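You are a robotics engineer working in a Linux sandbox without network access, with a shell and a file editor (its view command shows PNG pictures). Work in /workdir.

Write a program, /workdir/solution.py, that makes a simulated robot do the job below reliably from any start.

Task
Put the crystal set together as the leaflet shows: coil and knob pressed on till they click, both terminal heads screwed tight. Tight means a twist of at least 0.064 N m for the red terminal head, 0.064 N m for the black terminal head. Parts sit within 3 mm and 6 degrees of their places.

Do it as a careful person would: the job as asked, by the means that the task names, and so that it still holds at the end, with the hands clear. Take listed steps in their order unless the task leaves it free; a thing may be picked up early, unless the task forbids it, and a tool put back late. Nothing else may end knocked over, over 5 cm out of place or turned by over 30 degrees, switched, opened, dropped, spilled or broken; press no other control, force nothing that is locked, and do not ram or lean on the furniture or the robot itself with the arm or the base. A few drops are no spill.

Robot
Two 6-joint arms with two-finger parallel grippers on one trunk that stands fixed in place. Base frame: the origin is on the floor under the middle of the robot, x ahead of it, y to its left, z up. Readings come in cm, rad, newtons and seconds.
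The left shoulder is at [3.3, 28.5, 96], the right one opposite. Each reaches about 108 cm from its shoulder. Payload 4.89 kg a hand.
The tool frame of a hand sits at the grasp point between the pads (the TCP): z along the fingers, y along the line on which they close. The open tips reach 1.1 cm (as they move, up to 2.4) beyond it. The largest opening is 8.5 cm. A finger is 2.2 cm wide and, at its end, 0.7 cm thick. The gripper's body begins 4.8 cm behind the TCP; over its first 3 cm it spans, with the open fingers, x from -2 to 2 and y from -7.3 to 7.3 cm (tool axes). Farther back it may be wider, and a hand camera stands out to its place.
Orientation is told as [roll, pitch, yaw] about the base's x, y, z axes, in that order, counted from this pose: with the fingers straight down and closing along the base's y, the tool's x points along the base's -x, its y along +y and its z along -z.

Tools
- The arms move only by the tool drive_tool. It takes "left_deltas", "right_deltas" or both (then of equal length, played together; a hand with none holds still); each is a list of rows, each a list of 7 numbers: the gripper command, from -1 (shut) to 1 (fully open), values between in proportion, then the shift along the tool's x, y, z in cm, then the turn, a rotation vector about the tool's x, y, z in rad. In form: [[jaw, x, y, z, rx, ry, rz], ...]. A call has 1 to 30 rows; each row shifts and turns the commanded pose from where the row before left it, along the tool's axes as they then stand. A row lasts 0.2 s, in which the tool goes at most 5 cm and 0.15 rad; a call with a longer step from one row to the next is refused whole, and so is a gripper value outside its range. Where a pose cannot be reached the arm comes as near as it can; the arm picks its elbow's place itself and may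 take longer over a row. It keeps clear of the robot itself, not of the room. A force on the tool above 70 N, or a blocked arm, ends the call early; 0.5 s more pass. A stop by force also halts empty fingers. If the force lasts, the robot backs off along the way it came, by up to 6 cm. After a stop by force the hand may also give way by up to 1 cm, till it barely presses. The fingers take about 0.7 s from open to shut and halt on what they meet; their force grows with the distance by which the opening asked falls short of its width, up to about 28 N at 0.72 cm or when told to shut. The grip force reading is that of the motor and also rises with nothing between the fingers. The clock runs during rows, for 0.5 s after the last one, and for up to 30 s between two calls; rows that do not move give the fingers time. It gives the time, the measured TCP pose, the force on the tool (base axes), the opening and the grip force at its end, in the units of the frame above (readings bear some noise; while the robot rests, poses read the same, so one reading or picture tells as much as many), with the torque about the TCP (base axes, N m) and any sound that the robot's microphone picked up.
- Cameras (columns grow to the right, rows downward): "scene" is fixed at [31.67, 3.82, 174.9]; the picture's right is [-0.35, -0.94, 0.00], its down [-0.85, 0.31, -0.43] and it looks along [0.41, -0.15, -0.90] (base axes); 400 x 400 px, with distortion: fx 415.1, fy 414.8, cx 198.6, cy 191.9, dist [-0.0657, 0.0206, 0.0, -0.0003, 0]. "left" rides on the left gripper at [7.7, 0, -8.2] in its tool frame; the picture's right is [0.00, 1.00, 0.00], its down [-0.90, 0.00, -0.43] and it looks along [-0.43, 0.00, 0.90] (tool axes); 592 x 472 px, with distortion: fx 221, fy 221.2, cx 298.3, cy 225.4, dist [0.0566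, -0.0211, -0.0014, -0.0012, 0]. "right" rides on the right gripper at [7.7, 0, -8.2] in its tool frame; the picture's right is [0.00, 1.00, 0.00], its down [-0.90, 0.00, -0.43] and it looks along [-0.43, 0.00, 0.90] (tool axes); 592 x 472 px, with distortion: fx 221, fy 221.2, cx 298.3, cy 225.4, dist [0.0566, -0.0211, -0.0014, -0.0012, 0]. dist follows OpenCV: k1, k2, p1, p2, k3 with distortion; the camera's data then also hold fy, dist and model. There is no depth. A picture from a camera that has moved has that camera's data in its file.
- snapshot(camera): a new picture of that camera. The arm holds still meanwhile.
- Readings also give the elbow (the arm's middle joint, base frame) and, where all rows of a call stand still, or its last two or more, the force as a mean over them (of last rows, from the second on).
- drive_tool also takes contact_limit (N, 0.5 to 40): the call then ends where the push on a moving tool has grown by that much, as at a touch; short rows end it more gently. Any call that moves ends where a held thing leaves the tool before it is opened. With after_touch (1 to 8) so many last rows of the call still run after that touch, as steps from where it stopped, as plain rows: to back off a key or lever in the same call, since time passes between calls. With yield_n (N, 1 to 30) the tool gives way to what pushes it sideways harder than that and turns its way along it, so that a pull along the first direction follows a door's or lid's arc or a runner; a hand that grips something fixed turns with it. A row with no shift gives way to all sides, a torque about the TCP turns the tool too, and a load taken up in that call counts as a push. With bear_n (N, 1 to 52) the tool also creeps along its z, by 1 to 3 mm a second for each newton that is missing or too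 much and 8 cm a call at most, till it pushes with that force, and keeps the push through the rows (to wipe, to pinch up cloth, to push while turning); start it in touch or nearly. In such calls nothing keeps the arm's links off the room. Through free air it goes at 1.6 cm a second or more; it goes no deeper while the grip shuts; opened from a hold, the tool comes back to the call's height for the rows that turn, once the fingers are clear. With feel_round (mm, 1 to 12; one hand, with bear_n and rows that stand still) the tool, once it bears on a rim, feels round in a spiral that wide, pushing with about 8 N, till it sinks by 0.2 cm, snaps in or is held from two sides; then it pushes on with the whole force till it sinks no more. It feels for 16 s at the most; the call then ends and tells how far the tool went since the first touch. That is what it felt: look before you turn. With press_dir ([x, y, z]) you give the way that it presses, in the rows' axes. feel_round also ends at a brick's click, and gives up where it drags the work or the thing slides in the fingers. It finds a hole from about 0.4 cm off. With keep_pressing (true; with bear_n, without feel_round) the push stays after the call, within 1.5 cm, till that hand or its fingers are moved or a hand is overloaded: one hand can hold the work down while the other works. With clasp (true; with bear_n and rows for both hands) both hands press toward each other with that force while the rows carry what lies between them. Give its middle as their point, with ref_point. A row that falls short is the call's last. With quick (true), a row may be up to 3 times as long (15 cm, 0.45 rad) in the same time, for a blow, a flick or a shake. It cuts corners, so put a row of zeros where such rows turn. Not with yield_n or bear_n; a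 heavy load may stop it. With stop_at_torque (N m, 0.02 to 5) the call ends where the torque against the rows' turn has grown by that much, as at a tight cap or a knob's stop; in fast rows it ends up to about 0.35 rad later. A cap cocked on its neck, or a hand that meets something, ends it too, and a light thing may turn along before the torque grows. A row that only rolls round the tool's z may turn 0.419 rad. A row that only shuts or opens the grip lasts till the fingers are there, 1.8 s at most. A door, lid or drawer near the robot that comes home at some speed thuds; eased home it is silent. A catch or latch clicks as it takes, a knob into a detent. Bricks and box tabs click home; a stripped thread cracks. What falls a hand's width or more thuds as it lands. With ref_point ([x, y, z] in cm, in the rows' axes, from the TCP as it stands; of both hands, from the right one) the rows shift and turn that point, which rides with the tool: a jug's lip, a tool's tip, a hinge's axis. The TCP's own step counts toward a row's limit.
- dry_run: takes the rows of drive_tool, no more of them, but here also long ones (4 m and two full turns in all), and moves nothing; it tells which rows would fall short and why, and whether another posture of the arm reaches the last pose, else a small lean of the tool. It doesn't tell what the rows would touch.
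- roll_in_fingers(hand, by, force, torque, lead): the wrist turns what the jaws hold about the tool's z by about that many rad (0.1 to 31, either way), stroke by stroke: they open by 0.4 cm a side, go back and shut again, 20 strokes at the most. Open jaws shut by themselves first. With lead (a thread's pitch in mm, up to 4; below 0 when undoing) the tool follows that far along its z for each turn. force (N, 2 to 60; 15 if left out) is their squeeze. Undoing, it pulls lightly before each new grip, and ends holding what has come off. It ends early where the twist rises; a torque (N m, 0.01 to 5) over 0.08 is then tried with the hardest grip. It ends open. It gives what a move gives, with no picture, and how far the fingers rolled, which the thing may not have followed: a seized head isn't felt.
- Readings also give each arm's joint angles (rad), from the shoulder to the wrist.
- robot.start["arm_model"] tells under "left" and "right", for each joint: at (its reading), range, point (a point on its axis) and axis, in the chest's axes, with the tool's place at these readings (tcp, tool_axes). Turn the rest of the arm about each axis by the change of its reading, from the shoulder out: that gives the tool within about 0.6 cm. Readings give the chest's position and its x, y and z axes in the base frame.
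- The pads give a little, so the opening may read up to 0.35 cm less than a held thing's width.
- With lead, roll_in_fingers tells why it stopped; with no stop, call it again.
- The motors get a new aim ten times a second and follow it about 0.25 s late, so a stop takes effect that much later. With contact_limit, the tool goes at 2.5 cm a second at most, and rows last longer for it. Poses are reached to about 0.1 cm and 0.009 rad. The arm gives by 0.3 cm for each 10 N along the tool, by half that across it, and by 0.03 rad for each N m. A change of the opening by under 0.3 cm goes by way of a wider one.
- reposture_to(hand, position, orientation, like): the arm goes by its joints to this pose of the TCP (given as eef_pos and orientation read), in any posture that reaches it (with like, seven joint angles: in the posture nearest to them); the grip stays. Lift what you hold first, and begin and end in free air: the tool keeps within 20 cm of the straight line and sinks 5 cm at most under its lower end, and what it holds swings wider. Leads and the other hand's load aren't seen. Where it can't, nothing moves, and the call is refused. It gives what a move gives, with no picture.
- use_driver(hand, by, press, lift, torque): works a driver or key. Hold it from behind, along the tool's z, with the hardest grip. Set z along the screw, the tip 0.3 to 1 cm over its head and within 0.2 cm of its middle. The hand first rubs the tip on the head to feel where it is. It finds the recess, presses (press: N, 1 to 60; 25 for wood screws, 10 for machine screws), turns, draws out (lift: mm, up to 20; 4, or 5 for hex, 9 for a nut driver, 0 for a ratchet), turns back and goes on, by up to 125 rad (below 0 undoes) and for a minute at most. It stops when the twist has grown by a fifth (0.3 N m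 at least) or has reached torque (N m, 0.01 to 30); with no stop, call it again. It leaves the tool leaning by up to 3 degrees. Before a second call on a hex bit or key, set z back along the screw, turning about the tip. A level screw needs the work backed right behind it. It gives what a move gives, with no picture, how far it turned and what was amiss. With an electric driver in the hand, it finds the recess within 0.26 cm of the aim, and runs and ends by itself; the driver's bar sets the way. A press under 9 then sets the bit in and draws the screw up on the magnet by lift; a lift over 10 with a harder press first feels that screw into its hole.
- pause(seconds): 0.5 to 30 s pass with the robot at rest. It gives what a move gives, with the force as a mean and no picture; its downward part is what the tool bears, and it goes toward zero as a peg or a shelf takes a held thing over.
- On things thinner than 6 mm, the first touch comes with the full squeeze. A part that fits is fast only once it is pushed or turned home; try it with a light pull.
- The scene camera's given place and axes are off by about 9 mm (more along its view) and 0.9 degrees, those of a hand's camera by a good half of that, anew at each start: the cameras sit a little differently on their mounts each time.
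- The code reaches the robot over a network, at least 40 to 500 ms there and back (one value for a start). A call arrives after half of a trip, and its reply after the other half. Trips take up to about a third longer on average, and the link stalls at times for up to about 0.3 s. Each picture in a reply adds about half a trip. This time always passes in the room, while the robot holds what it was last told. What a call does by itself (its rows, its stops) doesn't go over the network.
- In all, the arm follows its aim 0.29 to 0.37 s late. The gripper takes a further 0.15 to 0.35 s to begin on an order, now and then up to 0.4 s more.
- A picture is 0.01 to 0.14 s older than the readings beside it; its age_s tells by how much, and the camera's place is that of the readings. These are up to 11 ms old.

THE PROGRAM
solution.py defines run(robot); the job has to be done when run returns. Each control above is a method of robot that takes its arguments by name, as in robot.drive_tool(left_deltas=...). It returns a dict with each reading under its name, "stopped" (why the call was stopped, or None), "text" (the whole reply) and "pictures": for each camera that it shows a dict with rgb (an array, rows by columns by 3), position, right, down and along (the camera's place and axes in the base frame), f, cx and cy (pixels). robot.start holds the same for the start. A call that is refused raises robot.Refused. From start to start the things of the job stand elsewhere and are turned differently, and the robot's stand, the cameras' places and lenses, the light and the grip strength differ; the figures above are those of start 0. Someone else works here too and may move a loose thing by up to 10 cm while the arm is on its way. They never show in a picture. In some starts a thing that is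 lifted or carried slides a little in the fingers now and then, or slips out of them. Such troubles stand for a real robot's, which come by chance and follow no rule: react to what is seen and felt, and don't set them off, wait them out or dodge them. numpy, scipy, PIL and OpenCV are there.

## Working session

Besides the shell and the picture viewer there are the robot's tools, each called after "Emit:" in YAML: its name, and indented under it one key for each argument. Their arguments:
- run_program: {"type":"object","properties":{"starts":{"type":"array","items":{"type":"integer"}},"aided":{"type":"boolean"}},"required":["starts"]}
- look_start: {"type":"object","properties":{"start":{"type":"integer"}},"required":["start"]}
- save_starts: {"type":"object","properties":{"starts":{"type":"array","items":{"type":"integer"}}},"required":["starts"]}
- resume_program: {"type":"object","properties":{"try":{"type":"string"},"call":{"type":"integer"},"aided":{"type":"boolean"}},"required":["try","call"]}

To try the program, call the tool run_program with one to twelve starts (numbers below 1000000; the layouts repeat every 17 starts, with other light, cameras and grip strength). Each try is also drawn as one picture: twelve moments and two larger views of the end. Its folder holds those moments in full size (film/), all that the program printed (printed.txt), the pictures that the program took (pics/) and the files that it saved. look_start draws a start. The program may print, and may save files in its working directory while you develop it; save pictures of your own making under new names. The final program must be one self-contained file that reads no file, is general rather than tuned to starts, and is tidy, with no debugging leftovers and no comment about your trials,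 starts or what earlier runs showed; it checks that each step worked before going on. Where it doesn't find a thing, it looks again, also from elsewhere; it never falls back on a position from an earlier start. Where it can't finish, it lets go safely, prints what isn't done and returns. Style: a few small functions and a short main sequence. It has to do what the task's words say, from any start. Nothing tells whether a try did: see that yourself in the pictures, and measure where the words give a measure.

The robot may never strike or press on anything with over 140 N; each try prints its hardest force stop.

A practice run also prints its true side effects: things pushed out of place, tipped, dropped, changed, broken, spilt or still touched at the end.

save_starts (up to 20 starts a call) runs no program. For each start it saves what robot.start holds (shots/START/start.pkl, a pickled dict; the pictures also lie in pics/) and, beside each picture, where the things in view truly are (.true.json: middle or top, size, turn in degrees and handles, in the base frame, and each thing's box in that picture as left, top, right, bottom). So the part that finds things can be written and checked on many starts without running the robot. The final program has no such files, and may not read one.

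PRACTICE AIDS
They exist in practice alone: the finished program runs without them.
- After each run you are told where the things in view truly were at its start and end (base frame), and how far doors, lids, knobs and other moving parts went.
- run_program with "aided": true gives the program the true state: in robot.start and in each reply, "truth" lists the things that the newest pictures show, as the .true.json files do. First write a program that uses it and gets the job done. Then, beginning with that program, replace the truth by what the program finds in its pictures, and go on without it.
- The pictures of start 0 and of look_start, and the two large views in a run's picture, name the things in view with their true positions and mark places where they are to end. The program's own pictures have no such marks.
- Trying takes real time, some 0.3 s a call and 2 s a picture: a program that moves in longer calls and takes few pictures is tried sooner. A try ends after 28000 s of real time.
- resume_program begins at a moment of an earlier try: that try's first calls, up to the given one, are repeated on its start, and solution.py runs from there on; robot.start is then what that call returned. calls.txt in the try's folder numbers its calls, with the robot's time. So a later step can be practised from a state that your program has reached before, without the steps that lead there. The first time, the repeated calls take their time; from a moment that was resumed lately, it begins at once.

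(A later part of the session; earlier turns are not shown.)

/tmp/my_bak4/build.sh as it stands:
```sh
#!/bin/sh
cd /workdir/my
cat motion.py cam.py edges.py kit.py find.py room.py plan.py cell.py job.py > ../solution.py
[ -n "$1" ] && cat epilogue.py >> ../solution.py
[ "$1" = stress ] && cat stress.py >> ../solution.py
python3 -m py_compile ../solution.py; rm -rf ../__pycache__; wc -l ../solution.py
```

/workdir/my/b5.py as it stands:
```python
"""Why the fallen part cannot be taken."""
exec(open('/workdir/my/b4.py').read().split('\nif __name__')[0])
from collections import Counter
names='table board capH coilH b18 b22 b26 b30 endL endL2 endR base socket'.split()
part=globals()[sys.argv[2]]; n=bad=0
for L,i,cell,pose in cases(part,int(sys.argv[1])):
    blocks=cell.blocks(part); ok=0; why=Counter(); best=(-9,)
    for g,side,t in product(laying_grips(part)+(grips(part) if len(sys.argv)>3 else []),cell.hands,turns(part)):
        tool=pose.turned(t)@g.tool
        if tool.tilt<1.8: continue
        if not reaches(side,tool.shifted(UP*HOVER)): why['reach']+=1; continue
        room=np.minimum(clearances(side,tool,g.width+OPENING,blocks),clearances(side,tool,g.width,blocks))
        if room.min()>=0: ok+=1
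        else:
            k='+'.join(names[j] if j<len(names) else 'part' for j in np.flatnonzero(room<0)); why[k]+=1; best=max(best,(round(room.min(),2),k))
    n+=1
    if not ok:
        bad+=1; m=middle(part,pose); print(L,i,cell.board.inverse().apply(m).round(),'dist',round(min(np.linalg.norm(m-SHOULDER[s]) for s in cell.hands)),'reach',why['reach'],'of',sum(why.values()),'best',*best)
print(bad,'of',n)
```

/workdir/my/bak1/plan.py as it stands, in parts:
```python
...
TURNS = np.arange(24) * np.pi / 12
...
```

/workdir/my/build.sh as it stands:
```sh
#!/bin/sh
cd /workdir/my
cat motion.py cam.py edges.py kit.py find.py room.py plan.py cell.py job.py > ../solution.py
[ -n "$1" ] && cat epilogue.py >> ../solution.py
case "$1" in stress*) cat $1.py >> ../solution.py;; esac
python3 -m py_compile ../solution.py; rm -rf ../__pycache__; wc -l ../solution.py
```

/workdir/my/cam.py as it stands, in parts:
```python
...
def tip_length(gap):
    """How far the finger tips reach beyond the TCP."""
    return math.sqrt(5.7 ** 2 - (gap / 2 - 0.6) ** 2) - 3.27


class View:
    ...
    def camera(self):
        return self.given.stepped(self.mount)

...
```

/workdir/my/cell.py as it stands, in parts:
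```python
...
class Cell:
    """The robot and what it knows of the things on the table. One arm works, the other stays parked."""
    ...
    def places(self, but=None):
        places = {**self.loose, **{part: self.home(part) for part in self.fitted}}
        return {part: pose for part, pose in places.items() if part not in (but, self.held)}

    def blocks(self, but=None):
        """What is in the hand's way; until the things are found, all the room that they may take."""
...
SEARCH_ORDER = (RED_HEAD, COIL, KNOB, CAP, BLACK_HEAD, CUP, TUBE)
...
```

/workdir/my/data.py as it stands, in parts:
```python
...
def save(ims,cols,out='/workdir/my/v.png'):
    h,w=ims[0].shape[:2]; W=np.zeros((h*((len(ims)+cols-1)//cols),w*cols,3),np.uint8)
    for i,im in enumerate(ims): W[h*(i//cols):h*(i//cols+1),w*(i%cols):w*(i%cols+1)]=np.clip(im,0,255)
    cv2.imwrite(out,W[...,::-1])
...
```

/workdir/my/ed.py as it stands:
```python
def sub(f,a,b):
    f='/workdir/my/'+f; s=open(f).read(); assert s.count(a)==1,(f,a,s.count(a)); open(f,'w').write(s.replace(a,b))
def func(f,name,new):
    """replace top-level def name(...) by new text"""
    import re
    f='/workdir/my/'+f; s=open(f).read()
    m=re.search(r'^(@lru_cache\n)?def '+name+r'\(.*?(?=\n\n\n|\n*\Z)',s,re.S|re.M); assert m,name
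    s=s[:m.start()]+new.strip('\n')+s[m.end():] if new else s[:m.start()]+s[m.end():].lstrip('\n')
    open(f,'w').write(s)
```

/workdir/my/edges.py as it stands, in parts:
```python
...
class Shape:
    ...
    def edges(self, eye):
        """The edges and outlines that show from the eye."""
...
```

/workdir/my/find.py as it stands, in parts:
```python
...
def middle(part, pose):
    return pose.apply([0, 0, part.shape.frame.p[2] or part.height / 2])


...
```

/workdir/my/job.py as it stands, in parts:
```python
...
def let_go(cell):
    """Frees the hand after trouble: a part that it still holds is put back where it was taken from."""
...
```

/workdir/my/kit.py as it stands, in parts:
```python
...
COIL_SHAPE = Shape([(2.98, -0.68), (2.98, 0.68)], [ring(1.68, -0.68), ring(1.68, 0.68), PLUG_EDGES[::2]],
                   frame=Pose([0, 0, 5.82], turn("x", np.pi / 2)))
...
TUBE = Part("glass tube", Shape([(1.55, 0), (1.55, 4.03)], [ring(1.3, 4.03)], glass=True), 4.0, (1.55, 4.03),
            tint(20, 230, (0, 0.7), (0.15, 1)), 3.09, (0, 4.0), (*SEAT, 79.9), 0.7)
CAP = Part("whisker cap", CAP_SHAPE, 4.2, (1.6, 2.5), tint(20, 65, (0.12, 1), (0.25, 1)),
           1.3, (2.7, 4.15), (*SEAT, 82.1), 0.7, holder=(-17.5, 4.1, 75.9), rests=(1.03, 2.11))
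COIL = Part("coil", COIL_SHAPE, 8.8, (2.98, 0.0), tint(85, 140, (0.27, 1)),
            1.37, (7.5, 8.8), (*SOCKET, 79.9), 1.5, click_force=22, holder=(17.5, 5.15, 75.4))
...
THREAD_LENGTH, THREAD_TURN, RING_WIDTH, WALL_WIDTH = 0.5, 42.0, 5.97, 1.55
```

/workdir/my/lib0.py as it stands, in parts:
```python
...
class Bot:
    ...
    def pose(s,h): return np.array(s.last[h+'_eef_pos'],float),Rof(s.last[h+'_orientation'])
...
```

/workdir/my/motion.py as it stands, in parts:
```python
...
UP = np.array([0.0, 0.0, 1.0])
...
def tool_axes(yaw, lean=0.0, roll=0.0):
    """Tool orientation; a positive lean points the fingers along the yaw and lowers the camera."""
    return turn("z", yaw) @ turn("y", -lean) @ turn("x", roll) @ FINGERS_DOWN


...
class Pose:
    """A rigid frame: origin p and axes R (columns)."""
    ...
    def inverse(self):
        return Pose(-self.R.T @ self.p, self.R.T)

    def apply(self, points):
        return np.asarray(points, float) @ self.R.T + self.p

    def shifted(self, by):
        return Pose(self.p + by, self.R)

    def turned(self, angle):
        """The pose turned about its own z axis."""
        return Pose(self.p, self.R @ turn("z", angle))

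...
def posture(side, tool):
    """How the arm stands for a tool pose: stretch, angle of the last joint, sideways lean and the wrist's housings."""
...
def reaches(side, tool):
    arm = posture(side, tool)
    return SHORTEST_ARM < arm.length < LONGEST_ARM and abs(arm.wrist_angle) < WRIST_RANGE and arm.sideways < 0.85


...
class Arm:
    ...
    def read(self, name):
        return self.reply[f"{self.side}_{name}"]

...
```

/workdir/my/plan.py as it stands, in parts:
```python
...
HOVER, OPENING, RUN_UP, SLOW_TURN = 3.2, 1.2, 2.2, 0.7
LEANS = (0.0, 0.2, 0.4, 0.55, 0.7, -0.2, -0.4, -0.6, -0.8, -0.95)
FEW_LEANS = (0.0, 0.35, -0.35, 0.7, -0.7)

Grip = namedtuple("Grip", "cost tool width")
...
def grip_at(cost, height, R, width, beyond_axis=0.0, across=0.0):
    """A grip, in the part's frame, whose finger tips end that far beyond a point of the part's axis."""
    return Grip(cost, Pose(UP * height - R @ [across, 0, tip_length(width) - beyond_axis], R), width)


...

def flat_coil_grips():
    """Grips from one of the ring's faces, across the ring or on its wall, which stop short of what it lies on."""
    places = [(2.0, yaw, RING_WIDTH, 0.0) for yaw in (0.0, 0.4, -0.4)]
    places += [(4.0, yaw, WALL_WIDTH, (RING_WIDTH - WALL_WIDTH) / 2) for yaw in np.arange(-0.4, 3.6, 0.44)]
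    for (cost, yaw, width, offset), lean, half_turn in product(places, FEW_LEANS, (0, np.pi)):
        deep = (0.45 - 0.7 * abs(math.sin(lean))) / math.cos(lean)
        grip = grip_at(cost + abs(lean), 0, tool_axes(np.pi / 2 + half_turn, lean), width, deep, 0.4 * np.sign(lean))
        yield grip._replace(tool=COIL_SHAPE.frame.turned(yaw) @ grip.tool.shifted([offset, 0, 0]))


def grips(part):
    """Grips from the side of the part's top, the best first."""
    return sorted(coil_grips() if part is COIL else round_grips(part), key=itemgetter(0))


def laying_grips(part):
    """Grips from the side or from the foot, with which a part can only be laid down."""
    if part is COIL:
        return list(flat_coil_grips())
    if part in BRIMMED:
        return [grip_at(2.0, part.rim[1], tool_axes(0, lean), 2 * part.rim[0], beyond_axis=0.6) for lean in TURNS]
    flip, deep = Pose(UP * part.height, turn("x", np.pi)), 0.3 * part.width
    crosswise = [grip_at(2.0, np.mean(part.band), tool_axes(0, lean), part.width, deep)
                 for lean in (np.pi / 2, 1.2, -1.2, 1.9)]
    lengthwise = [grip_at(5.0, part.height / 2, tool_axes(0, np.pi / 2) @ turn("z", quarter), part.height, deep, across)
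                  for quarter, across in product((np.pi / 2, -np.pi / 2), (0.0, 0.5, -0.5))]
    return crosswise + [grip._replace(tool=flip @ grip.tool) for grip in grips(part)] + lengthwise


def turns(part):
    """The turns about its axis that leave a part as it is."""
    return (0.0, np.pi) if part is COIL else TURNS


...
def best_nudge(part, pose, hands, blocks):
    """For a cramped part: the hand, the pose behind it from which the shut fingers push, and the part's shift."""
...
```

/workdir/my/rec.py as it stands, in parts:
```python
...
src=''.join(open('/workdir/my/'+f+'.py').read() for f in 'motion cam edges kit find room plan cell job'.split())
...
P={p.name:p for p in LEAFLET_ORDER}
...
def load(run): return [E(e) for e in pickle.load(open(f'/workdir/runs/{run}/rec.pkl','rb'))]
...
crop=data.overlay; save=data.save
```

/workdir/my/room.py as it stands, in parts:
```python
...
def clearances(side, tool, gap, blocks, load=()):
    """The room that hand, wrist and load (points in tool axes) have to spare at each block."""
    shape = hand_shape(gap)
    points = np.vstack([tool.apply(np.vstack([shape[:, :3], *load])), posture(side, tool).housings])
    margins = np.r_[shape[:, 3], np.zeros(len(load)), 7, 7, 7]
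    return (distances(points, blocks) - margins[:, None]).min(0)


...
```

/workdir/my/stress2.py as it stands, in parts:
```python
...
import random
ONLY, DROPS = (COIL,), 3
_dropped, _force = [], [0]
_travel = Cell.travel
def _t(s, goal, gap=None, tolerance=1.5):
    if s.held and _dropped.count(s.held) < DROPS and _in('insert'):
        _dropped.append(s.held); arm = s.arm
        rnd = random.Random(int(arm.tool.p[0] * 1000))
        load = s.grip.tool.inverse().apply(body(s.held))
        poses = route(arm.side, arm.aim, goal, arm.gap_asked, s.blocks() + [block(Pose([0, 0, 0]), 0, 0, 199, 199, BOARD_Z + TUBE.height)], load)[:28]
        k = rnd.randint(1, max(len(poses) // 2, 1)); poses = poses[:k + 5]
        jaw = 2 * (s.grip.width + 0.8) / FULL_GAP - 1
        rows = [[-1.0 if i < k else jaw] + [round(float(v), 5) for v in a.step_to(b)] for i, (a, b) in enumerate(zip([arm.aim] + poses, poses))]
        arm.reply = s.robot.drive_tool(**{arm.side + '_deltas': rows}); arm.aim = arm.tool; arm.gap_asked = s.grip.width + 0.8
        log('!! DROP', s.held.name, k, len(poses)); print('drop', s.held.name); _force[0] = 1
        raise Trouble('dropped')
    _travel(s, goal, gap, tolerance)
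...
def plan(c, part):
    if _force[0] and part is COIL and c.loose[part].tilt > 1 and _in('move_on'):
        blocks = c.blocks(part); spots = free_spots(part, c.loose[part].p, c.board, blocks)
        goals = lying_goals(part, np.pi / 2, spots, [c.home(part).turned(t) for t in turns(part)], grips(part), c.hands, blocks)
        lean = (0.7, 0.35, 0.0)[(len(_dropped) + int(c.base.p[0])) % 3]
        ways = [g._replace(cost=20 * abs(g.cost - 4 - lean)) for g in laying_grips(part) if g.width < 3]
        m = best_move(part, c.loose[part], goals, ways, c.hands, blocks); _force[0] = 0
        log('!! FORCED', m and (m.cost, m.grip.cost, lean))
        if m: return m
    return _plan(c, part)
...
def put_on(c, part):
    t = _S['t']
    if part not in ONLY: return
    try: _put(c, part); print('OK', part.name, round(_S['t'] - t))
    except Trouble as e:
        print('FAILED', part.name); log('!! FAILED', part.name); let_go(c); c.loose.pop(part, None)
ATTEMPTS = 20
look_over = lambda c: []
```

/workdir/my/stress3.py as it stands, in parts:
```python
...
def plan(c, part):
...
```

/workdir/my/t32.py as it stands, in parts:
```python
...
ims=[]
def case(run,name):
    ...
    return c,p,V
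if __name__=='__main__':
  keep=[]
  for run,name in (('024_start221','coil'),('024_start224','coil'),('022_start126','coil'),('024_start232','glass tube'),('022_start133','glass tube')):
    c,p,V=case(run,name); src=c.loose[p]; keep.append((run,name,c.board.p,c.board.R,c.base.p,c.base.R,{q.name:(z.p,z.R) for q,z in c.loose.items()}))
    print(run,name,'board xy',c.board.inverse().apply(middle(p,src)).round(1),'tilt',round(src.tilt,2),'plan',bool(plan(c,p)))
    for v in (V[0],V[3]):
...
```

```bash
cd /workdir; my/build.sh; my/sh 028_start244 "whisker cap" 60 | grep -v "standing_pose\|resight\|>> plan" | head -14; echo; my/sh 028_start251 "whisker cap" 60 | grep -v "standing_pose\|resight\|>> plan" | head -14; echo; my/sh 028_start239 "coil" 12 | grep "examine"; for r in 239 244 251; do awk '/!! NUDGE/{on=1; print last} />> examine/{last=$0} on&&/NUDGE|nudge<|>> examine|TROUBLE in adv/{print} on&&/>> examine/{on=0}' runs/028_start$r/log.txt | grep -v "snap\|rise<\|travel<" | sed -e 's/([0-9.]*s) //' -e 's/ z \[7.*//' -e 's/ T \[.*gap [0-9. ]*//' -e "s/{'contact.*}//" -e 's/<move_on<advance//' -e 's/ foot z [0-9.]*//' | cut -c1-150; done
```

```text
1565 ../solution.py
 797.7 !! DROP 1 6
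 797.7 !! TROUBLE in advance dropped
 856.6 >> lk mid [66.55 16.99 77.20] foot z 75.10 tilt 0 yaw -45 TRUE [66.9, 16.7, 76.7] yaw 5.0 tilt 121 z [74.0, 79.5]
 886.8 >> fallen_pose 0.55 mid [66.88 16.63 76.68] foot z 77.73 tilt 120 yaw -2
 886.8 >> colour_share 0.81
 886.8 >> examine mid [66.88 16.63 76.68] foot z 77.73 tilt 120 yaw -2 TRUE [66.9, 16.7, 76.7] yaw 5.0 tilt 121 z [74.0, 79.5]
 886.8 !! TROUBLE in advance no hand can take the whisker cap
 965.6 >> lk mid [66.64 16.89 77.20] foot z 75.10 tilt 0 yaw -45 TRUE [66.9, 16.7, 76.7] yaw 5.0 tilt 121 z [74.0, 79.5]
 994.9 >> fallen_pose 0.55 mid [66.86 16.62 76.68] foot z 77.69 tilt 119 yaw -2
 994.9 >> colour_share 0.91
 994.9 >> examine mid [66.86 16.62 76.68] foot z 77.69 tilt 119 yaw -2 TRUE [66.9, 16.7, 76.7] yaw 5.0 tilt 121 z [74.0, 79.5]
 994.9 !! TROUBLE in advance no hand can take the whisker cap
1067.1 >> lk mid [68.36 20.03 77.20] foot z 75.10 tilt 0 yaw -45 TRUE [66.9, 16.7, 76.7] yaw 5.0 tilt 121 z [74.0, 79.5]
1097.1 >> fallen_pose 0.36 mid [68.17 20.05 76.82] foot z 78.90 tilt 173 yaw -42

 445.6 !! DROP 1 6
 445.6 !! TROUBLE in advance dropped
 501.6 >> lk mid [77.49 33.95 76.10] foot z 74.00 tilt 0 yaw -45 TRUE [78.6, 34.4, 75.6] yaw 70.0 tilt 121 z [72.7, 78.6]
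 532.9 >> fallen_pose 0.53 mid [78.62 34.44 75.55] foot z 76.57 tilt 119 yaw 53
 532.9 >> colour_share 1.00
 532.9 >> examine mid [78.62 34.44 75.55] foot z 76.57 tilt 119 yaw 53 TRUE [78.6, 34.4, 75.6] yaw 70.0 tilt 121 z [72.7, 78.6]
 532.9 !! TROUBLE in advance no hand can take the whisker cap
 602.0 >> lk mid [77.63 33.81 76.10] foot z 74.00 tilt 0 yaw -45 TRUE [78.6, 34.4, 75.6] yaw 70.0 tilt 121 z [72.7, 78.6]
 630.8 >> fallen_pose 0.55 mid [78.65 34.46 75.52] foot z 76.53 tilt 118 yaw 53
 630.8 >> colour_share 1.00
 630.8 >> examine mid [78.65 34.46 75.52] foot z 76.53 tilt 118 yaw 53 TRUE [78.6, 34.4, 75.6] yaw 70.0 tilt 121 z [72.7, 78.6]
 630.8 !! TROUBLE in advance no hand can take the whisker cap
 693.7 >> lk mid [64.89 23.46 77.20] foot z 75.10 tilt 0 yaw -45 TRUE [78.6, 34.4, 75.6] yaw 70.0 tilt 121 z [72.7, 78.6]
 720.9 >> fallen_pose 0.35 mid [64.54 24.00 77.50] foot z 79.57 tilt 170 yaw -90

1523.5 >> examine mid [102.28 2.95 76.50] foot z 78.02 tilt 105 yaw -48 TRUE [101.3, 2.1, 76.9] yaw -49.0 tilt 105 z [74.8, 79.0]
 202.3 >> examine knob mid [87.69 13.23 81.05] tilt 10 yaw -156 TRUE [87.7, 13.3, 81.1] yaw -146.0 tilt 10
 202.3 !! NUDGE knob left [-2.60 -1.50 0.00]
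 213.6 !! TROUBLE in advance the knob has been moved
 319.9 >> examine knob mid [87.69 13.23 81.06] tilt 10 yaw -155 TRUE [87.7, 13.3, 81.1] yaw -146.0 tilt 10
 276.7 >> examine knob mid [82.17 14.23 81.60] tilt 21 yaw -8 TRUE [82.1, 14.2, 81.6] yaw 160.0 tilt 22
 276.7 !! NUDGE knob right [2.90 -0.78 0.00]
 306.3 #130 r nudge 6  [76.98 14.87 82.62] [0.00 -0.34 0.79] F [-0.5 -0.9 0.8]
 310.2 #131 r nudge 14  [80.69 13.87 82.55] [0.00 -0.34 0.79] F [-0.7 -0.2 -0.1]
 319.9 >> examine knob mid [84.06 13.65 80.60] tilt 0 yaw -45 TRUE [84.1, 13.7, 80.7] yaw 155.0 tilt 0
 499.1 >> examine crystal cup mid [76.98 -2.11 75.78] tilt 90 yaw 58 TRUE [77.0, -2.1, 75.8] yaw 57.0 tilt 90
 499.1 !! NUDGE crystal cup right [-4.24 -4.24 0.00]
 516.5 #219 r nudge 7  [79.59 -0.62 77.96] [0.01 -0.36 2.35] F [0.6 -0.9 0.1]
 522.1 #220 r nudge 23  [74.80 -5.41 77.97] [0.01 -0.36 2.35] F [-1.0 0.9 0.1]
 549.8 !! TROUBLE in advance the crystal cup is not where it was expected
 644.0 >> examine crystal cup mid [72.68 -5.63 75.78] tilt 90 yaw 25 TRUE [72.7, -5.6, 75.8] yaw 26.0 tilt 90
 141.1 >> examine knob mid [78.02 -4.83 76.10] tilt 0 yaw -45 TRUE [78.0, -4.8, 76.1] yaw 148.0 tilt 0
 141.1 !! NUDGE knob right [-1.50 2.60 0.00]
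 150.6 #76 r nudge 7  [80.45 -9.01 77.76] [0.00 -0.00 -1.04] F [-0.3 0.4 0.8]
 154.3 #77 r nudge 14  [78.45 -5.62 77.64] [0.00 -0.00 -1.04] F [0.7 0.0 1.6]
 163.7 >> examine knob mid [76.70 -2.49 76.10] tilt 0 yaw -45 TRUE [76.7, -2.5, 76.1] yaw 149.0 tilt 0
 292.6 >> examine crystal cup mid [74.00 8.70 80.77] tilt 0 yaw -45 TRUE [74.0, 8.7, 80.9] yaw 19.0 tilt 0
 292.6 !! NUDGE crystal cup left [-0.78 2.90 0.00]
 317.2 #163 l nudge 7  [74.94 5.18 82.45] [0.00 0.35 -1.31] F [-0.7 0.0 0.6]
 320.9 #164 l nudge 14  [73.90 9.01 82.44] [0.00 0.35 -1.31] F [0.4 0.2 0.3]
 329.6 >> examine crystal cup mid [73.19 11.54 80.77] tilt 0 yaw -45 TRUE [73.3, 11.5, 80.9] yaw 25.0 tilt 0
```

```bash
cd /workdir; cat > my/c4.py <<'E'
exec(open('/workdir/my/t32.py').read().split('\nif __name__')[0])
keep=[]
for run,name in (('028_start244','whisker cap'),('028_start251','whisker cap'),('028_start239','coil')):
    c,p,V=case(run,name); src=c.loose[p]; keep.append((run,name,c.board.p,c.board.R,c.base.p,c.base.R,{q.name:(z.p,z.R) for q,z in c.loose.items()}))
    print(run,name,'board xy',c.board.inverse().apply(middle(p,src)).round(1),'tilt',round(src.tilt,2))
    for v in (V[0],V[1],V[3],V[4]):
        pts,_=p.shape.edges(src.inverse().apply(v.camera.p)); ims.append(crop(v,src.apply(pts)[::3],middle(p,src),130,300))
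pickle.dump(keep,open('/workdir/my/stuck2.pkl','wb')); save(ims,4)
E
python3 my/c4.py
```

```text
028_start244 whisker cap board xy [-15.9   0.5  76.7] tilt 2.1
028_start251 whisker cap board xy [-15.2  21.6  75.5] tilt 2.08
028_start239 coil board xy [18.7 11.  76.5] tilt 1.83
```

View /workdir/my/v.png

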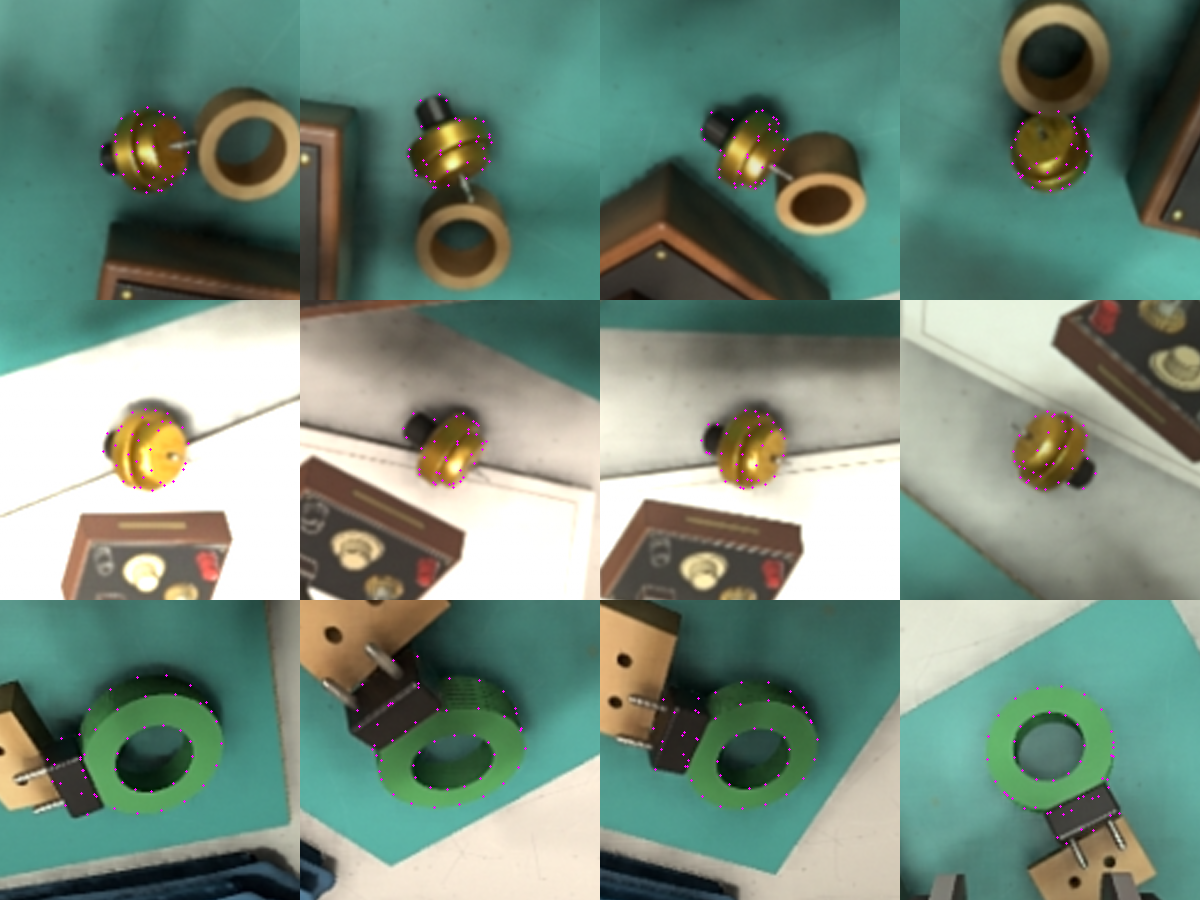

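```bash
cd /workdir; cat > my/c5.py <<'E'
exec(open('/workdir/my/rec.py').read())
import types
from collections import Counter
names='table board capH coilH b18 b22 b26 b30 endL endL2 endR base socket'.split()+['stud']*7
for run,name,bp,bR,sp,sR,loose in pickle.load(open('/workdir/my/stuck2.pkl','rb'))+pickle.load(open('/workdir/my/stuck.pkl','rb')):
    c=Cell.__new__(Cell); c.board=Pose(bp,bR); c.base=Pose(sp,sR); c.loose={P[n]:Pose(*q) for n,q in loose.items()}; c.fitted=[]; c.held=None; c.secured=set(); c.arm=types.SimpleNamespace(side='right')
    part=P[name]; pose=c.loose[part]; blocks=c.blocks(part); nm=names+[p.name for p in c.places(part)]; ok=0; near=[]; far=[]
    for g,side,t in product(laying_grips(part)+grips(part),c.hands,turns(part)):
        tool=pose.turned(t)@g.tool
        if tool.tilt<1.8: continue
        room=np.minimum(clearances(side,tool,g.width+OPENING,blocks),clearances(side,tool,g.width,blocks))
        if not reaches(side,tool.shifted(UP*HOVER)):
            if room.min()>=0: a=posture(side,tool.shifted(UP*HOVER)); far.append((round(a.length,1),round(a.wrist_angle,1)))
        elif room.min()>=0: ok+=1
        else: near.append((round(float(room.min()),2),'+'.join(nm[j] for j in np.flatnonzero(room<0))))
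    m=plan(c,part)
    try: nu=m or bool(best_nudge(part,pose,c.hands,blocks))
    except Trouble: nu=False
    print(run,name,'plan',bool(m),'nudge',nu is True,'takeable',ok,sorted(near)[::-1][:4] if not ok else '',sorted(far)[:2] if not ok else '')
E
python3 my/c5.py
```

```text
028_start244 whisker cap plan False nudge False takeable 0 [(-0.01, 'board+base'), (-0.01, 'board+base'), (-0.01, 'board+base'), (-0.01, 'board+base')] []
028_start251 whisker cap plan False nudge False takeable 0 [(-4.09, 'table+board+b18+b22+endL+endL2+base+socket'), (-4.09, 'table+board+b18+b22+endL+endL2+base'), (-4.09, 'table+board+b18+b22+base+socket'), (-4.09, 'table+board+b18+b22+base')] []
028_start239 coil plan False nudge False takeable 0 [(-0.57, 'base'), (-0.57, 'base'), (-1.48, 'board+base+stud+stud+glass tube+whisker cap'), (-3.74, 'board+b18+b22+b26+base+stud+stud')] [(82.7, -2.5), (82.7, 0.6)]
024_start221 coil plan True nudge False takeable 10  
024_start224 coil plan True nudge False takeable 31  
022_start126 coil plan False nudge True takeable 0 [(-0.14, 'coilH+knob'), (-0.14, 'coilH+knob'), (-0.14, 'coilH+knob'), (-0.14, 'coilH+knob')] [(103.3, -3.1), (103.3, 0.0)]
024_start232 glass tube plan False nudge False takeable 0 [(-0.67, 'board+base'), (-0.88, 'board+base+coil'), (-0.95, 'board+base+socket'), (-1.0, 'board+base+socket')] []
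022_start133 glass tube plan True nudge False takeable 20  
```

```bash
cd /workdir; cat > /tmp/p8.py <<'E'
exec(open('/workdir/my/ed.py').read())
func('plan.py','flat_coil_grips','''
def flat_coil_grips():
    """Grips from one of the ring's faces, across the ring or on its wall, which stop short of what it lies on."""
    places = [(2.0, yaw, RING_WIDTH) for yaw in (0.0, 0.4, -0.4)]
    places += [(4.0, yaw, WALL_WIDTH) for yaw in np.linspace(-0.4, np.pi + 0.4, 10)]
    for (cost, yaw, width), lean, quarter in product(places, FEW_LEANS, QUARTERS):
        corner = math.copysign(1.1, lean)
        grip = grip_at(cost + abs(lean), -0.45, tool_axes(0, lean), width, across=corner)
        place = COIL_SHAPE.frame.turned(yaw) @ Pose([(RING_WIDTH - width) / 2, 0, 0]).turned(quarter)
        yield grip._replace(tool=place @ grip.tool.shifted([1.4 * lean - corner, 0, 0]))
''')
sub('plan.py','FEW_LEANS = (0.0, 0.35, -0.35, 0.7, -0.7)\n','FEW_LEANS, QUARTERS = (0.0, 0.35, 0.7, 0.95, -0.35, -0.7, -0.95), (np.pi / 2, -np.pi / 2)\n')
sub('plan.py','product((np.pi / 2, -np.pi / 2), (0.0, 0.5, -0.5))','product(QUARTERS, (0.0, 0.5, -0.5))')
sub('plan.py','''        return [grip_at(2.0, part.rim[1], tool_axes(0, lean), 2 * part.rim[0], beyond_axis=0.6) for lean in TURNS]
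''','''        return [grip_at(1.2 / deep, part.rim[1], tool_axes(0, lean), 2 * part.rim[0], deep)
                for deep, lean in product((0.6, 0.25), TURNS)]
''')
E
python3 /tmp/p8.py; cat > /tmp/t.py <<'E'
exec(open('/workdir/my/rec.py').read())
G=list(flat_coil_grips())
for g in G[:14:2]:
    T=COIL_SHAPE.frame.inverse()@g.tool; t=tip_length(g.width); print(np.round(T.apply([[-1.1,0,t],[1.1,0,t]])[:,1:],2).tolist(),end=' ')
print()
# inner finger in the hole, open; outer fingers against the plug
for g in G[42+14*4:42+14*5:2]:
    T=COIL_SHAPE.frame.inverse()@g.tool; gap=g.width+OPENING; t=tip_length(gap); out=[]
    for s in (1,-1):
        q=T.apply([[x,s*(gap/2+f*min(.7+.93*d,1.35)),t-d] for x in np.linspace(-1.1,1.1,12) for d in np.linspace(0,3,31) for f in (0,1)]); q=q[q[:,2]<.68]; r=np.hypot(q[:,0],q[:,1]); out.append((round(r.min(),2),round(r.max(),2)))
    print(float(min(o[1] for o in out)),float(max(o[0] for o in out)),end='; ')
w=9
for g in G:
    T=COIL_SHAPE.frame.inverse()@g.tool
    for gap in (g.width,g.width+OPENING):
        t=tip_length(gap); q=T.apply([[x,s*(gap/2+f*min(.7+.93*d,1.35)),t-d] for s in (1,-1) for x in np.linspace(-1.1,1.1,12) for d in np.linspace(0,3,31) for f in (0,1)]); q=q[q[:,2]<.74]
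        w=min(w,np.maximum(abs(q[:,0])-1.55,q[:,1]+2.55).min())
print('plug',w)
E
python3 /tmp/t.py; python3 my/c5.py | cut -c1-70 > /tmp/o0 & (python3 my/b5.py 4 KNOB all; python3 my/b5.py 4 CAP all; python3 my/b5.py 4 COIL all) | grep "^[0-9]* of" > /tmp/o1; wait; cat /tmp/o0 /tmp/o1
```

```text
[[1.1, -0.45], [-1.1, -0.45]] [[1.46, 0.3], [-0.61, -0.45]] [[1.56, 0.97], [-0.12, -0.45]] [[1.51, 1.34], [0.23, -0.45]] [[0.61, -0.45], [-1.46, 0.3]] [[0.12, -0.45], [-1.56, 0.97]] [[-0.23, -0.45], [-1.51, 1.34]] 
1.38 3.59; 1.66 3.59; 1.36 3.59; 1.52 3.59; 1.66 3.59; 1.36 3.59; 1.52 3.59; plug 0.6321325336834749
028_start244 whisker cap plan True nudge False takeable 6  
028_start251 whisker cap plan False nudge False takeable 0 [(-3.87, 't
028_start239 coil plan True nudge False takeable 2  
024_start221 coil plan True nudge False takeable 16  
024_start224 coil plan True nudge False takeable 33  
022_start126 coil plan True nudge False takeable 2  
024_start232 glass tube plan False nudge False takeable 0 [(-0.67, 'bo
022_start133 glass tube plan True nudge False takeable 20  
4 of 68
5 of 68
5 of 68
```

```bash
cd /workdir; sed -i 's/shifted(\[1.4 \* lean - corner, 0, 0\])/shifted([-corner * math.cos(2 * lean), 0, 0])/' my/plan.py; python3 /tmp/t.py | tail -1
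python3 - <<'E'
s=open('/workdir/my/stress2.py').read()
s=s.replace('ONLY, DROPS = (COIL,), 3','ONLY, DROPS = (TUBE, CAP, COIL), 2').replace('_dropped, _force = [], [0]','_dropped, _force = [TUBE, TUBE], [0]')
s=s.replace('k = rnd.randint(1, max(len(poses) // 2, 1)); poses = poses[:k + 5]','k = 1; poses = [arm.aim] * 6 if _dropped.count(s.held) == 1 else poses[:6]')
s=s.replace('(0.7, 0.35, 0.0)[(len(_dropped) + int(c.base.p[0])) % 3]','(0.95, 0.7, 0.35)[(len(_dropped) + int(c.base.p[0])) % 3]').replace('ATTEMPTS = 20','ATTEMPTS = 12')
s=s.replace("let_go(c); c.loose.pop(part, None)\n","let_go(c); c.loose.pop(part, None)\n        globals()['SEARCH_ORDER'] = tuple(p for p in SEARCH_ORDER if p is not part)\n")
open('/workdir/my/stress4.py','w').write(s)
E
my/build.sh stress4
```

```text
1.38 3.59; 1.49 3.59; 1.4 3.59; 1.42 3.59; 1.49 3.59; 1.4 3.59; 1.42 3.59; plug 0.7043336080671814
1696 ../solution.py
```

Emit:
run_program:
  starts: [256,261,263]
  aided: true

```text
start 256: the program ran to its end; ended at 943 s after 422 calls; force stops 0; side effects: none; picture: runs/029_start256/film.png
truly, at the start (base frame, cm): crystal set middle [87.8, 15.3, 78.3], turned 129.0 degrees; crystal cup middle [56.9, 6.9, 75.2], turned -150.0 degrees; glass tube middle [58.3, 17.3, 77.1], turned 170.0 degrees; whisker cap middle [71.8, 23.7, 78.0], turned -45.0 degrees; green ring coil middle [97.2, -0.4, 79.8], turned -45.0 degrees; cream skirted knob middle [78.4, -11.7, 76.1], turned -161.0 degrees; red terminal head middle [78.0, 7.8, 75.9], turned 109.0 degrees; black terminal head middle [81.2, 3.5, 75.9], turned 62.0 degrees; blue t-shirt middle [51.9, 43.2, 78.8]; wash basket middle [50.9, 41.0, 76.5], turned -135.0 degrees; crystal set leaflet middle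 [96.9, 36.7, 87.3], turned -46.0 degrees; yellow duster middle [73.6, 58.5, 75.8]; teal job board middle [81.3, 8.5, 75.8], turned -45.0 degrees
truly, at the end (base frame, cm): crystal set middle [87.8, 15.3, 78.3], turned 129.0 degrees; crystal cup middle [56.9, 6.9, 75.2], turned -150.0 degrees; glass tube middle [89.6, 10.2, 81.9], turned 154.0 degrees; whisker cap middle [89.6, 10.1, 84.2], turned -39.0 degrees; green ring coil middle [82.4, 15.9, 84.3], turned 129.0 degrees; cream skirted knob middle [78.4, -11.7, 76.1], turned -161.0 degrees; red terminal head middle [78.0, 7.8, 75.9], turned 109.0 degrees; black terminal head middle [81.2, 3.5, 75.9], turned 62.0 degrees; blue t-shirt middle [51.9, 43.2, 78.8]; wash basket middle [50.9, 41.0, 76.5], turned -135.0 degrees
Trying again: the glass tube is not where it was expected.
OK glass tube 192
drop whisker cap
Trying again: dropped.
drop whisker cap
Trying again: dropped.
Trying again: the whisker cap is not where it was expected.
OK whisker cap 420
drop coil
Trying again: dropped.
drop coil
Trying again: dropped.
OK coil 318
The crystal set is put together.
time 942.7 calls 422 cpu 120

start 261: the program ran to its end; ended at 730 s after 420 calls; force stops 0; side effects: none; picture: runs/029_start261/film.png
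truly, at the start (base frame, cm): crystal set middle [81.0, 13.7, 78.3], turned 145.0 degrees; crystal cup middle [67.9, -9.9, 75.2], turned 153.0 degrees; glass tube middle [76.4, 1.3, 77.1], turned -46.0 degrees; whisker cap middle [68.2, 20.2, 78.0], turned -45.0 degrees; green ring coil middle [93.7, -3.9, 79.8], turned -45.0 degrees; cream skirted knob middle [78.0, -18.2, 76.1], turned 150.0 degrees; red terminal head middle [68.4, -0.1, 75.9], turned -51.0 degrees; black terminal head middle [58.9, -4.0, 74.8], turned 64.0 degrees; blue t-shirt middle [48.4, 39.6, 78.8]; wash basket middle [47.4, 37.5, 76.5], turned -135.0 degrees; yellow duster middle [70.0, 55.0, 75.8]
truly, at the end (base frame, cm): crystal set middle [81.0, 13.7, 78.3], turned 145.0 degrees; crystal cup middle [67.9, -9.9, 75.2], turned 153.0 degrees; glass tube middle [84.2, 9.2, 81.9], turned -51.0 degrees; whisker cap middle [84.2, 9.2, 84.2], turned -76.0 degrees; green ring coil middle [75.8, 12.8, 84.3], turned 145.0 degrees; cream skirted knob middle [78.0, -18.2, 76.1], turned 150.0 degrees; red terminal head middle [68.5, -0.1, 75.9], turned -51.0 degrees; black terminal head middle [58.9, -4.0, 74.8], turned 64.0 degrees; blue t-shirt middle [48.4, 39.6, 78.8]; wash basket middle [47.4, 37.5, 76.5], turned -135.0 degrees
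OK glass tube 82
drop whisker cap
Trying again: dropped.
drop whisker cap
Trying again: dropped.
OK whisker cap 192
drop coil
Trying again: dropped.
drop coil
Trying again: dropped.
Trying again: stopped in row 13 (right hand): the held thing left the tool; the commanded pose is now the measured one.
Trying again: stopped in row 9 (right hand): the held thing left the tool; the commanded pose is now the measured one.
OK coil 445
The crystal set is put together.
time 730.1 calls 420 cpu 101

start 263: the program ran to its end; ended at 682 s after 350 calls; force stops 0; side effects: none; picture: runs/029_start263/film.png
truly, at the start (base frame, cm): crystal set middle [79.1, 0.4, 78.3], turned -46.0 degrees; crystal cup middle [69.5, -2.8, 76.3], turned -178.0 degrees; glass tube middle [56.0, 6.0, 77.1], turned 21.0 degrees; whisker cap middle [68.3, 14.4, 78.0], turned -46.0 degrees; green ring coil middle [93.4, -10.1, 79.8], turned -46.0 degrees; cream skirted knob middle [85.8, -18.4, 76.1], turned -91.0 degrees; red terminal head middle [63.5, 15.4, 75.9], turned -113.0 degrees; black terminal head middle [59.0, -11.0, 74.8], turned 80.0 degrees; blue t-shirt middle [48.4, 32.6, 78.8]; wash basket middle [47.4, 30.4, 76.5], turned -135.0 degrees; yellow duster middle [70.0, 47.9, 75.8]; teal job board middle [77.6, -1.0, 75.8], turned -46.0 degrees
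truly, at the end (base frame, cm): crystal set middle [79.1, 0.4, 78.3], turned -46.0 degrees; crystal cup middle [69.5, -2.8, 76.3], turned -178.0 degrees; glass tube middle [76.7, 5.4, 81.9], turned 43.0 degrees; whisker cap middle [76.7, 5.4, 84.2], turned -47.0 degrees; green ring coil middle [84.4, 0.4, 84.3], turned 134.0 degrees; cream skirted knob middle [85.6, -18.9, 76.1], turned -95.0 degrees; red terminal head middle [63.5, 15.4, 75.9], turned -113.0 degrees; black terminal head middle [59.0, -11.0, 74.8], turned 80.0 degrees; blue t-shirt middle [48.4, 32.6, 78.8]; wash basket middle [47.4, 30.4, 76.5], turned -135.0 degrees
Trying again: the glass tube has been moved.
OK glass tube 172
drop whisker cap
Trying again: dropped.
drop whisker cap
Trying again: dropped.
OK whisker cap 206
drop coil
Trying again: dropped.
drop coil
Trying again: dropped.
OK coil 293
The crystal set is put together.
time 682.3 calls 350 cpu 72
```

```bash
cd /workdir; my/build.sh; for r in 256 261 263; do echo == $r; awk '/DROP coil/{on=1} on' runs/029_start$r/log.txt | grep "DROP\|FORCED\|>> examine\|>> plan\|TROUBLE in advance s\|set_gap<grasp\|<carry<.* gap\|>> lower\|SLIDE" | sed -e 's/([0-9.]*s) //' -e 's/ TRUE.*//' -e 's/ goal.*tilt/ goal tilt/' -e 's/ F \[.*gap/ gap/' -e 's/(right hand.*//' -e 's/ foot z [0-9.]*//' | grep -v "rise<" | cut -c1-125; done
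```

```text
1567 ../solution.py
== 256
 643.6 !! DROP coil 1 6
 711.6 >> plan coil right cost 1.54 grip 0.40 w 5.97 [1.57 0.55 -0.25] [-0.17 -0.36 6.40] goal tilt 0.0
 724.5 >> examine coil mid [97.16 -0.33 81.22] tilt 0 yaw -44
 724.5 >> plan coil right cost 1.54 grip 0.40 w 5.97 [1.57 0.55 -0.25] [-0.17 -0.36 6.40] goal tilt 0.0
 734.6 #328 r set_gap<grasp<move_on 1  [96.92 -0.44 81.77] [-0.25 -0.56 0.81] gap 5.94 22.1
 739.5 #331 r _t<carry<insert 6  [89.51 7.66 95.61] [-0.25 -0.56 0.74] gap 6.72 0.0
 739.5 !! DROP coil 1 6
 798.4 >> plan coil right cost 0.98 grip 0.40 w 5.97 [1.57 0.40 0.00] [-0.00 -0.28 6.47] goal tilt 0.0
 827.4 >> examine coil mid [93.86 -6.14 76.18] tilt 97 yaw 161
 827.4 !! FORCED (np.float64(4.421730771943588), 4.440892098500626e-15, 0.95)
 842.7 #380 r set_gap<grasp<move_on 1  [91.19 -6.77 77.87] [0.12 1.07 -1.76] gap 1.54 22.1
 849.8 !! SLIDE coil [0.45 0.00 -0.20 -0.00 -0.08 -0.00] now [68.81 4.57 78.66]
 858.9 >> lower coil off [0.06 -0.03 -0.25]
 862.9 >> plan coil right cost 8.44 grip 6.00 w 5.97 [1.57 0.70 0.00] [-0.00 -1.62 6.57] goal tilt 0.0
 885.9 >> examine coil mid [68.82 4.48 75.89] tilt 91 yaw -140
 885.9 >> plan coil right cost 8.43 grip 6.00 w 5.97 [1.57 0.70 0.00] [-0.00 -1.62 6.57] goal tilt 0.0
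 901.4 #405 r set_gap<grasp<move_on 1  [69.35 3.76 77.52] [-0.01 0.88 -0.88] gap 6.0 22.0
 919.3 >> lower coil off [-0.07 0.01 0.70]
 936.3 >> examine coil mid [82.41 15.90 85.72] tilt 0 yaw 128
== 261
 311.7 !! DROP coil 1 6
 357.0 >> plan coil right cost 0.99 grip 0.40 w 5.97 [1.57 0.40 0.00] [-0.00 -0.28 6.47] goal tilt 0.0
 368.9 >> examine coil mid [93.62 -3.84 81.22] tilt 0 yaw -45
 368.9 >> plan coil right cost 0.99 grip 0.40 w 5.97 [1.57 0.40 0.00] [-0.00 -0.28 6.47] goal tilt 0.0
 376.8 #222 r set_gap<grasp<move_on 1  [93.43 -4.01 81.90] [0.01 -0.40 0.79] gap 5.95 27.0
 380.6 #225 r _t<carry<insert 6  [83.12 5.53 92.71] [0.00 -0.41 0.88] gap 6.74 0.0
 380.6 !! DROP coil 1 6
 425.4 >> plan coil right cost 0.63 grip 0.00 w 1.37 [0.00 0.20 0.00] [-0.09 0.00 8.57] goal tilt 0.0
 450.2 >> examine coil mid [88.56 -8.39 76.23] tilt 101 yaw 127
 450.2 !! FORCED (np.float64(1.5948195946477912), 6.661338147750939e-15, 0.35)
 463.8 #274 r set_gap<grasp<move_on 1  [87.22 -6.69 78.48] [0.09 -0.52 0.20] gap 1.7 26.4
 476.1 >> lower coil off [0.06 -0.04 0.06]
 479.5 >> plan coil right cost 6.75 grip 4.00 w 5.97 [1.57 -0.95 0.00] [0.00 1.55 6.93] goal tilt 0.0
 497.1 >> examine coil mid [59.71 6.89 75.85] tilt 90 yaw 149
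 497.1 >> plan coil right cost 6.76 grip 4.00 w 5.97 [1.57 -0.95 0.00] [0.00 1.55 6.93] goal tilt 0.0
 510.8 #299 r set_gap<grasp<move_on 1  [59.17 5.97 77.42] [0.00 -0.62 1.03] gap 5.99 26.9
 515.7 !! TROUBLE in advance stopped in row 13 
 562.2 >> plan coil right cost 0.60 grip 0.40 w 5.97 [1.57 0.20 0.00] [-0.00 -0.14 6.51] goal tilt 0.0
 586.6 >> examine coil mid [61.94 7.01 75.86] tilt 91 yaw 123
 586.6 >> plan coil right cost 6.72 grip 4.00 w 5.97 [1.57 -0.95 0.00] [0.00 1.55 6.93] goal tilt 0.0
 601.3 #351 r set_gap<grasp<move_on 1  [61.10 6.50 77.37] [0.00 -0.63 0.58] gap 6.0 27.2
 605.3 !! TROUBLE in advance stopped in row 9 
 651.9 >> plan coil right cost 0.59 grip 0.40 w 5.97 [1.57 0.20 0.00] [-0.00 -0.14 6.51] goal tilt 0.0
 677.0 >> examine coil mid [61.86 6.83 75.89] tilt 91 yaw 125
 677.0 >> plan coil right cost 6.71 grip 4.00 w 5.97 [1.57 -0.95 0.00] [0.00 1.55 6.93] goal tilt 0.0
 691.2 #403 r set_gap<grasp<move_on 1  [60.87 6.15 77.46] [-0.00 -0.63 0.60] gap 5.99 26.5
 699.4 !! SLIDE coil [0.12 0.00 -0.10 0.00 0.01 -0.00] now [75.77 12.73 88.80]
 707.2 >> lower coil off [-0.01 0.07 0.89]
 724.6 >> examine coil mid [75.73 12.84 85.72] tilt 0 yaw 145
== 263
 406.9 !! DROP coil 1 6
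 461.7 >> plan coil right cost 0.98 grip 0.40 w 5.97 [1.57 0.20 0.00] [-0.00 -0.14 6.51] goal tilt 0.0
 475.1 >> examine coil mid [93.45 -10.05 81.22] tilt 0 yaw -47
 475.1 >> plan coil right cost 0.98 grip 0.40 w 5.97 [1.57 0.20 0.00] [-0.00 -0.14 6.51] goal tilt 0.0
 485.2 #256 r set_gap<grasp<move_on 1  [93.51 -10.24 81.83] [-0.00 -0.20 0.77] gap 5.96 22.0
 489.7 #259 r _t<carry<insert 6  [84.48 0.26 89.46] [-0.00 -0.20 0.77] gap 6.78 0.1
 489.7 !! DROP coil 1 6
 542.2 >> plan coil right cost 0.66 grip 0.40 w 5.97 [1.57 0.20 0.00] [-0.00 -0.14 6.51] goal tilt 0.0
 569.5 >> examine coil mid [88.47 -13.87 76.23] tilt 100 yaw 138
 569.5 !! FORCED (np.float64(3.4569276637183703), 4.440892098500626e-15, 0.7)
 583.6 #308 r set_gap<grasp<move_on 1  [89.96 -15.89 78.40] [0.12 0.86 -1.82] gap 1.51 21.9
 591.9 !! SLIDE coil [0.56 0.00 -0.69 0.00 0.01 -0.00] now [56.85 4.12 78.03]
 600.1 >> lower coil off [0.14 0.23 -0.83]
 603.9 >> plan coil right cost 9.79 grip 6.00 w 5.97 [1.57 0.70 0.00] [-0.00 -1.62 6.57] goal tilt 0.0
 626.3 >> examine coil mid [57.14 4.29 75.85] tilt 91 yaw -70
 626.3 >> plan coil right cost 9.56 grip 6.00 w 5.97 [1.57 0.70 0.00] [-0.00 -1.62 6.57] goal tilt 0.0
 643.0 #333 r set_gap<grasp<move_on 1  [57.95 4.54 77.34] [0.01 0.88 0.36] gap 6.0 22.0
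 659.2 >> lower coil off [0.22 0.12 0.79]
 676.5 >> examine coil mid [84.49 0.41 85.72] tilt 0 yaw -46
```

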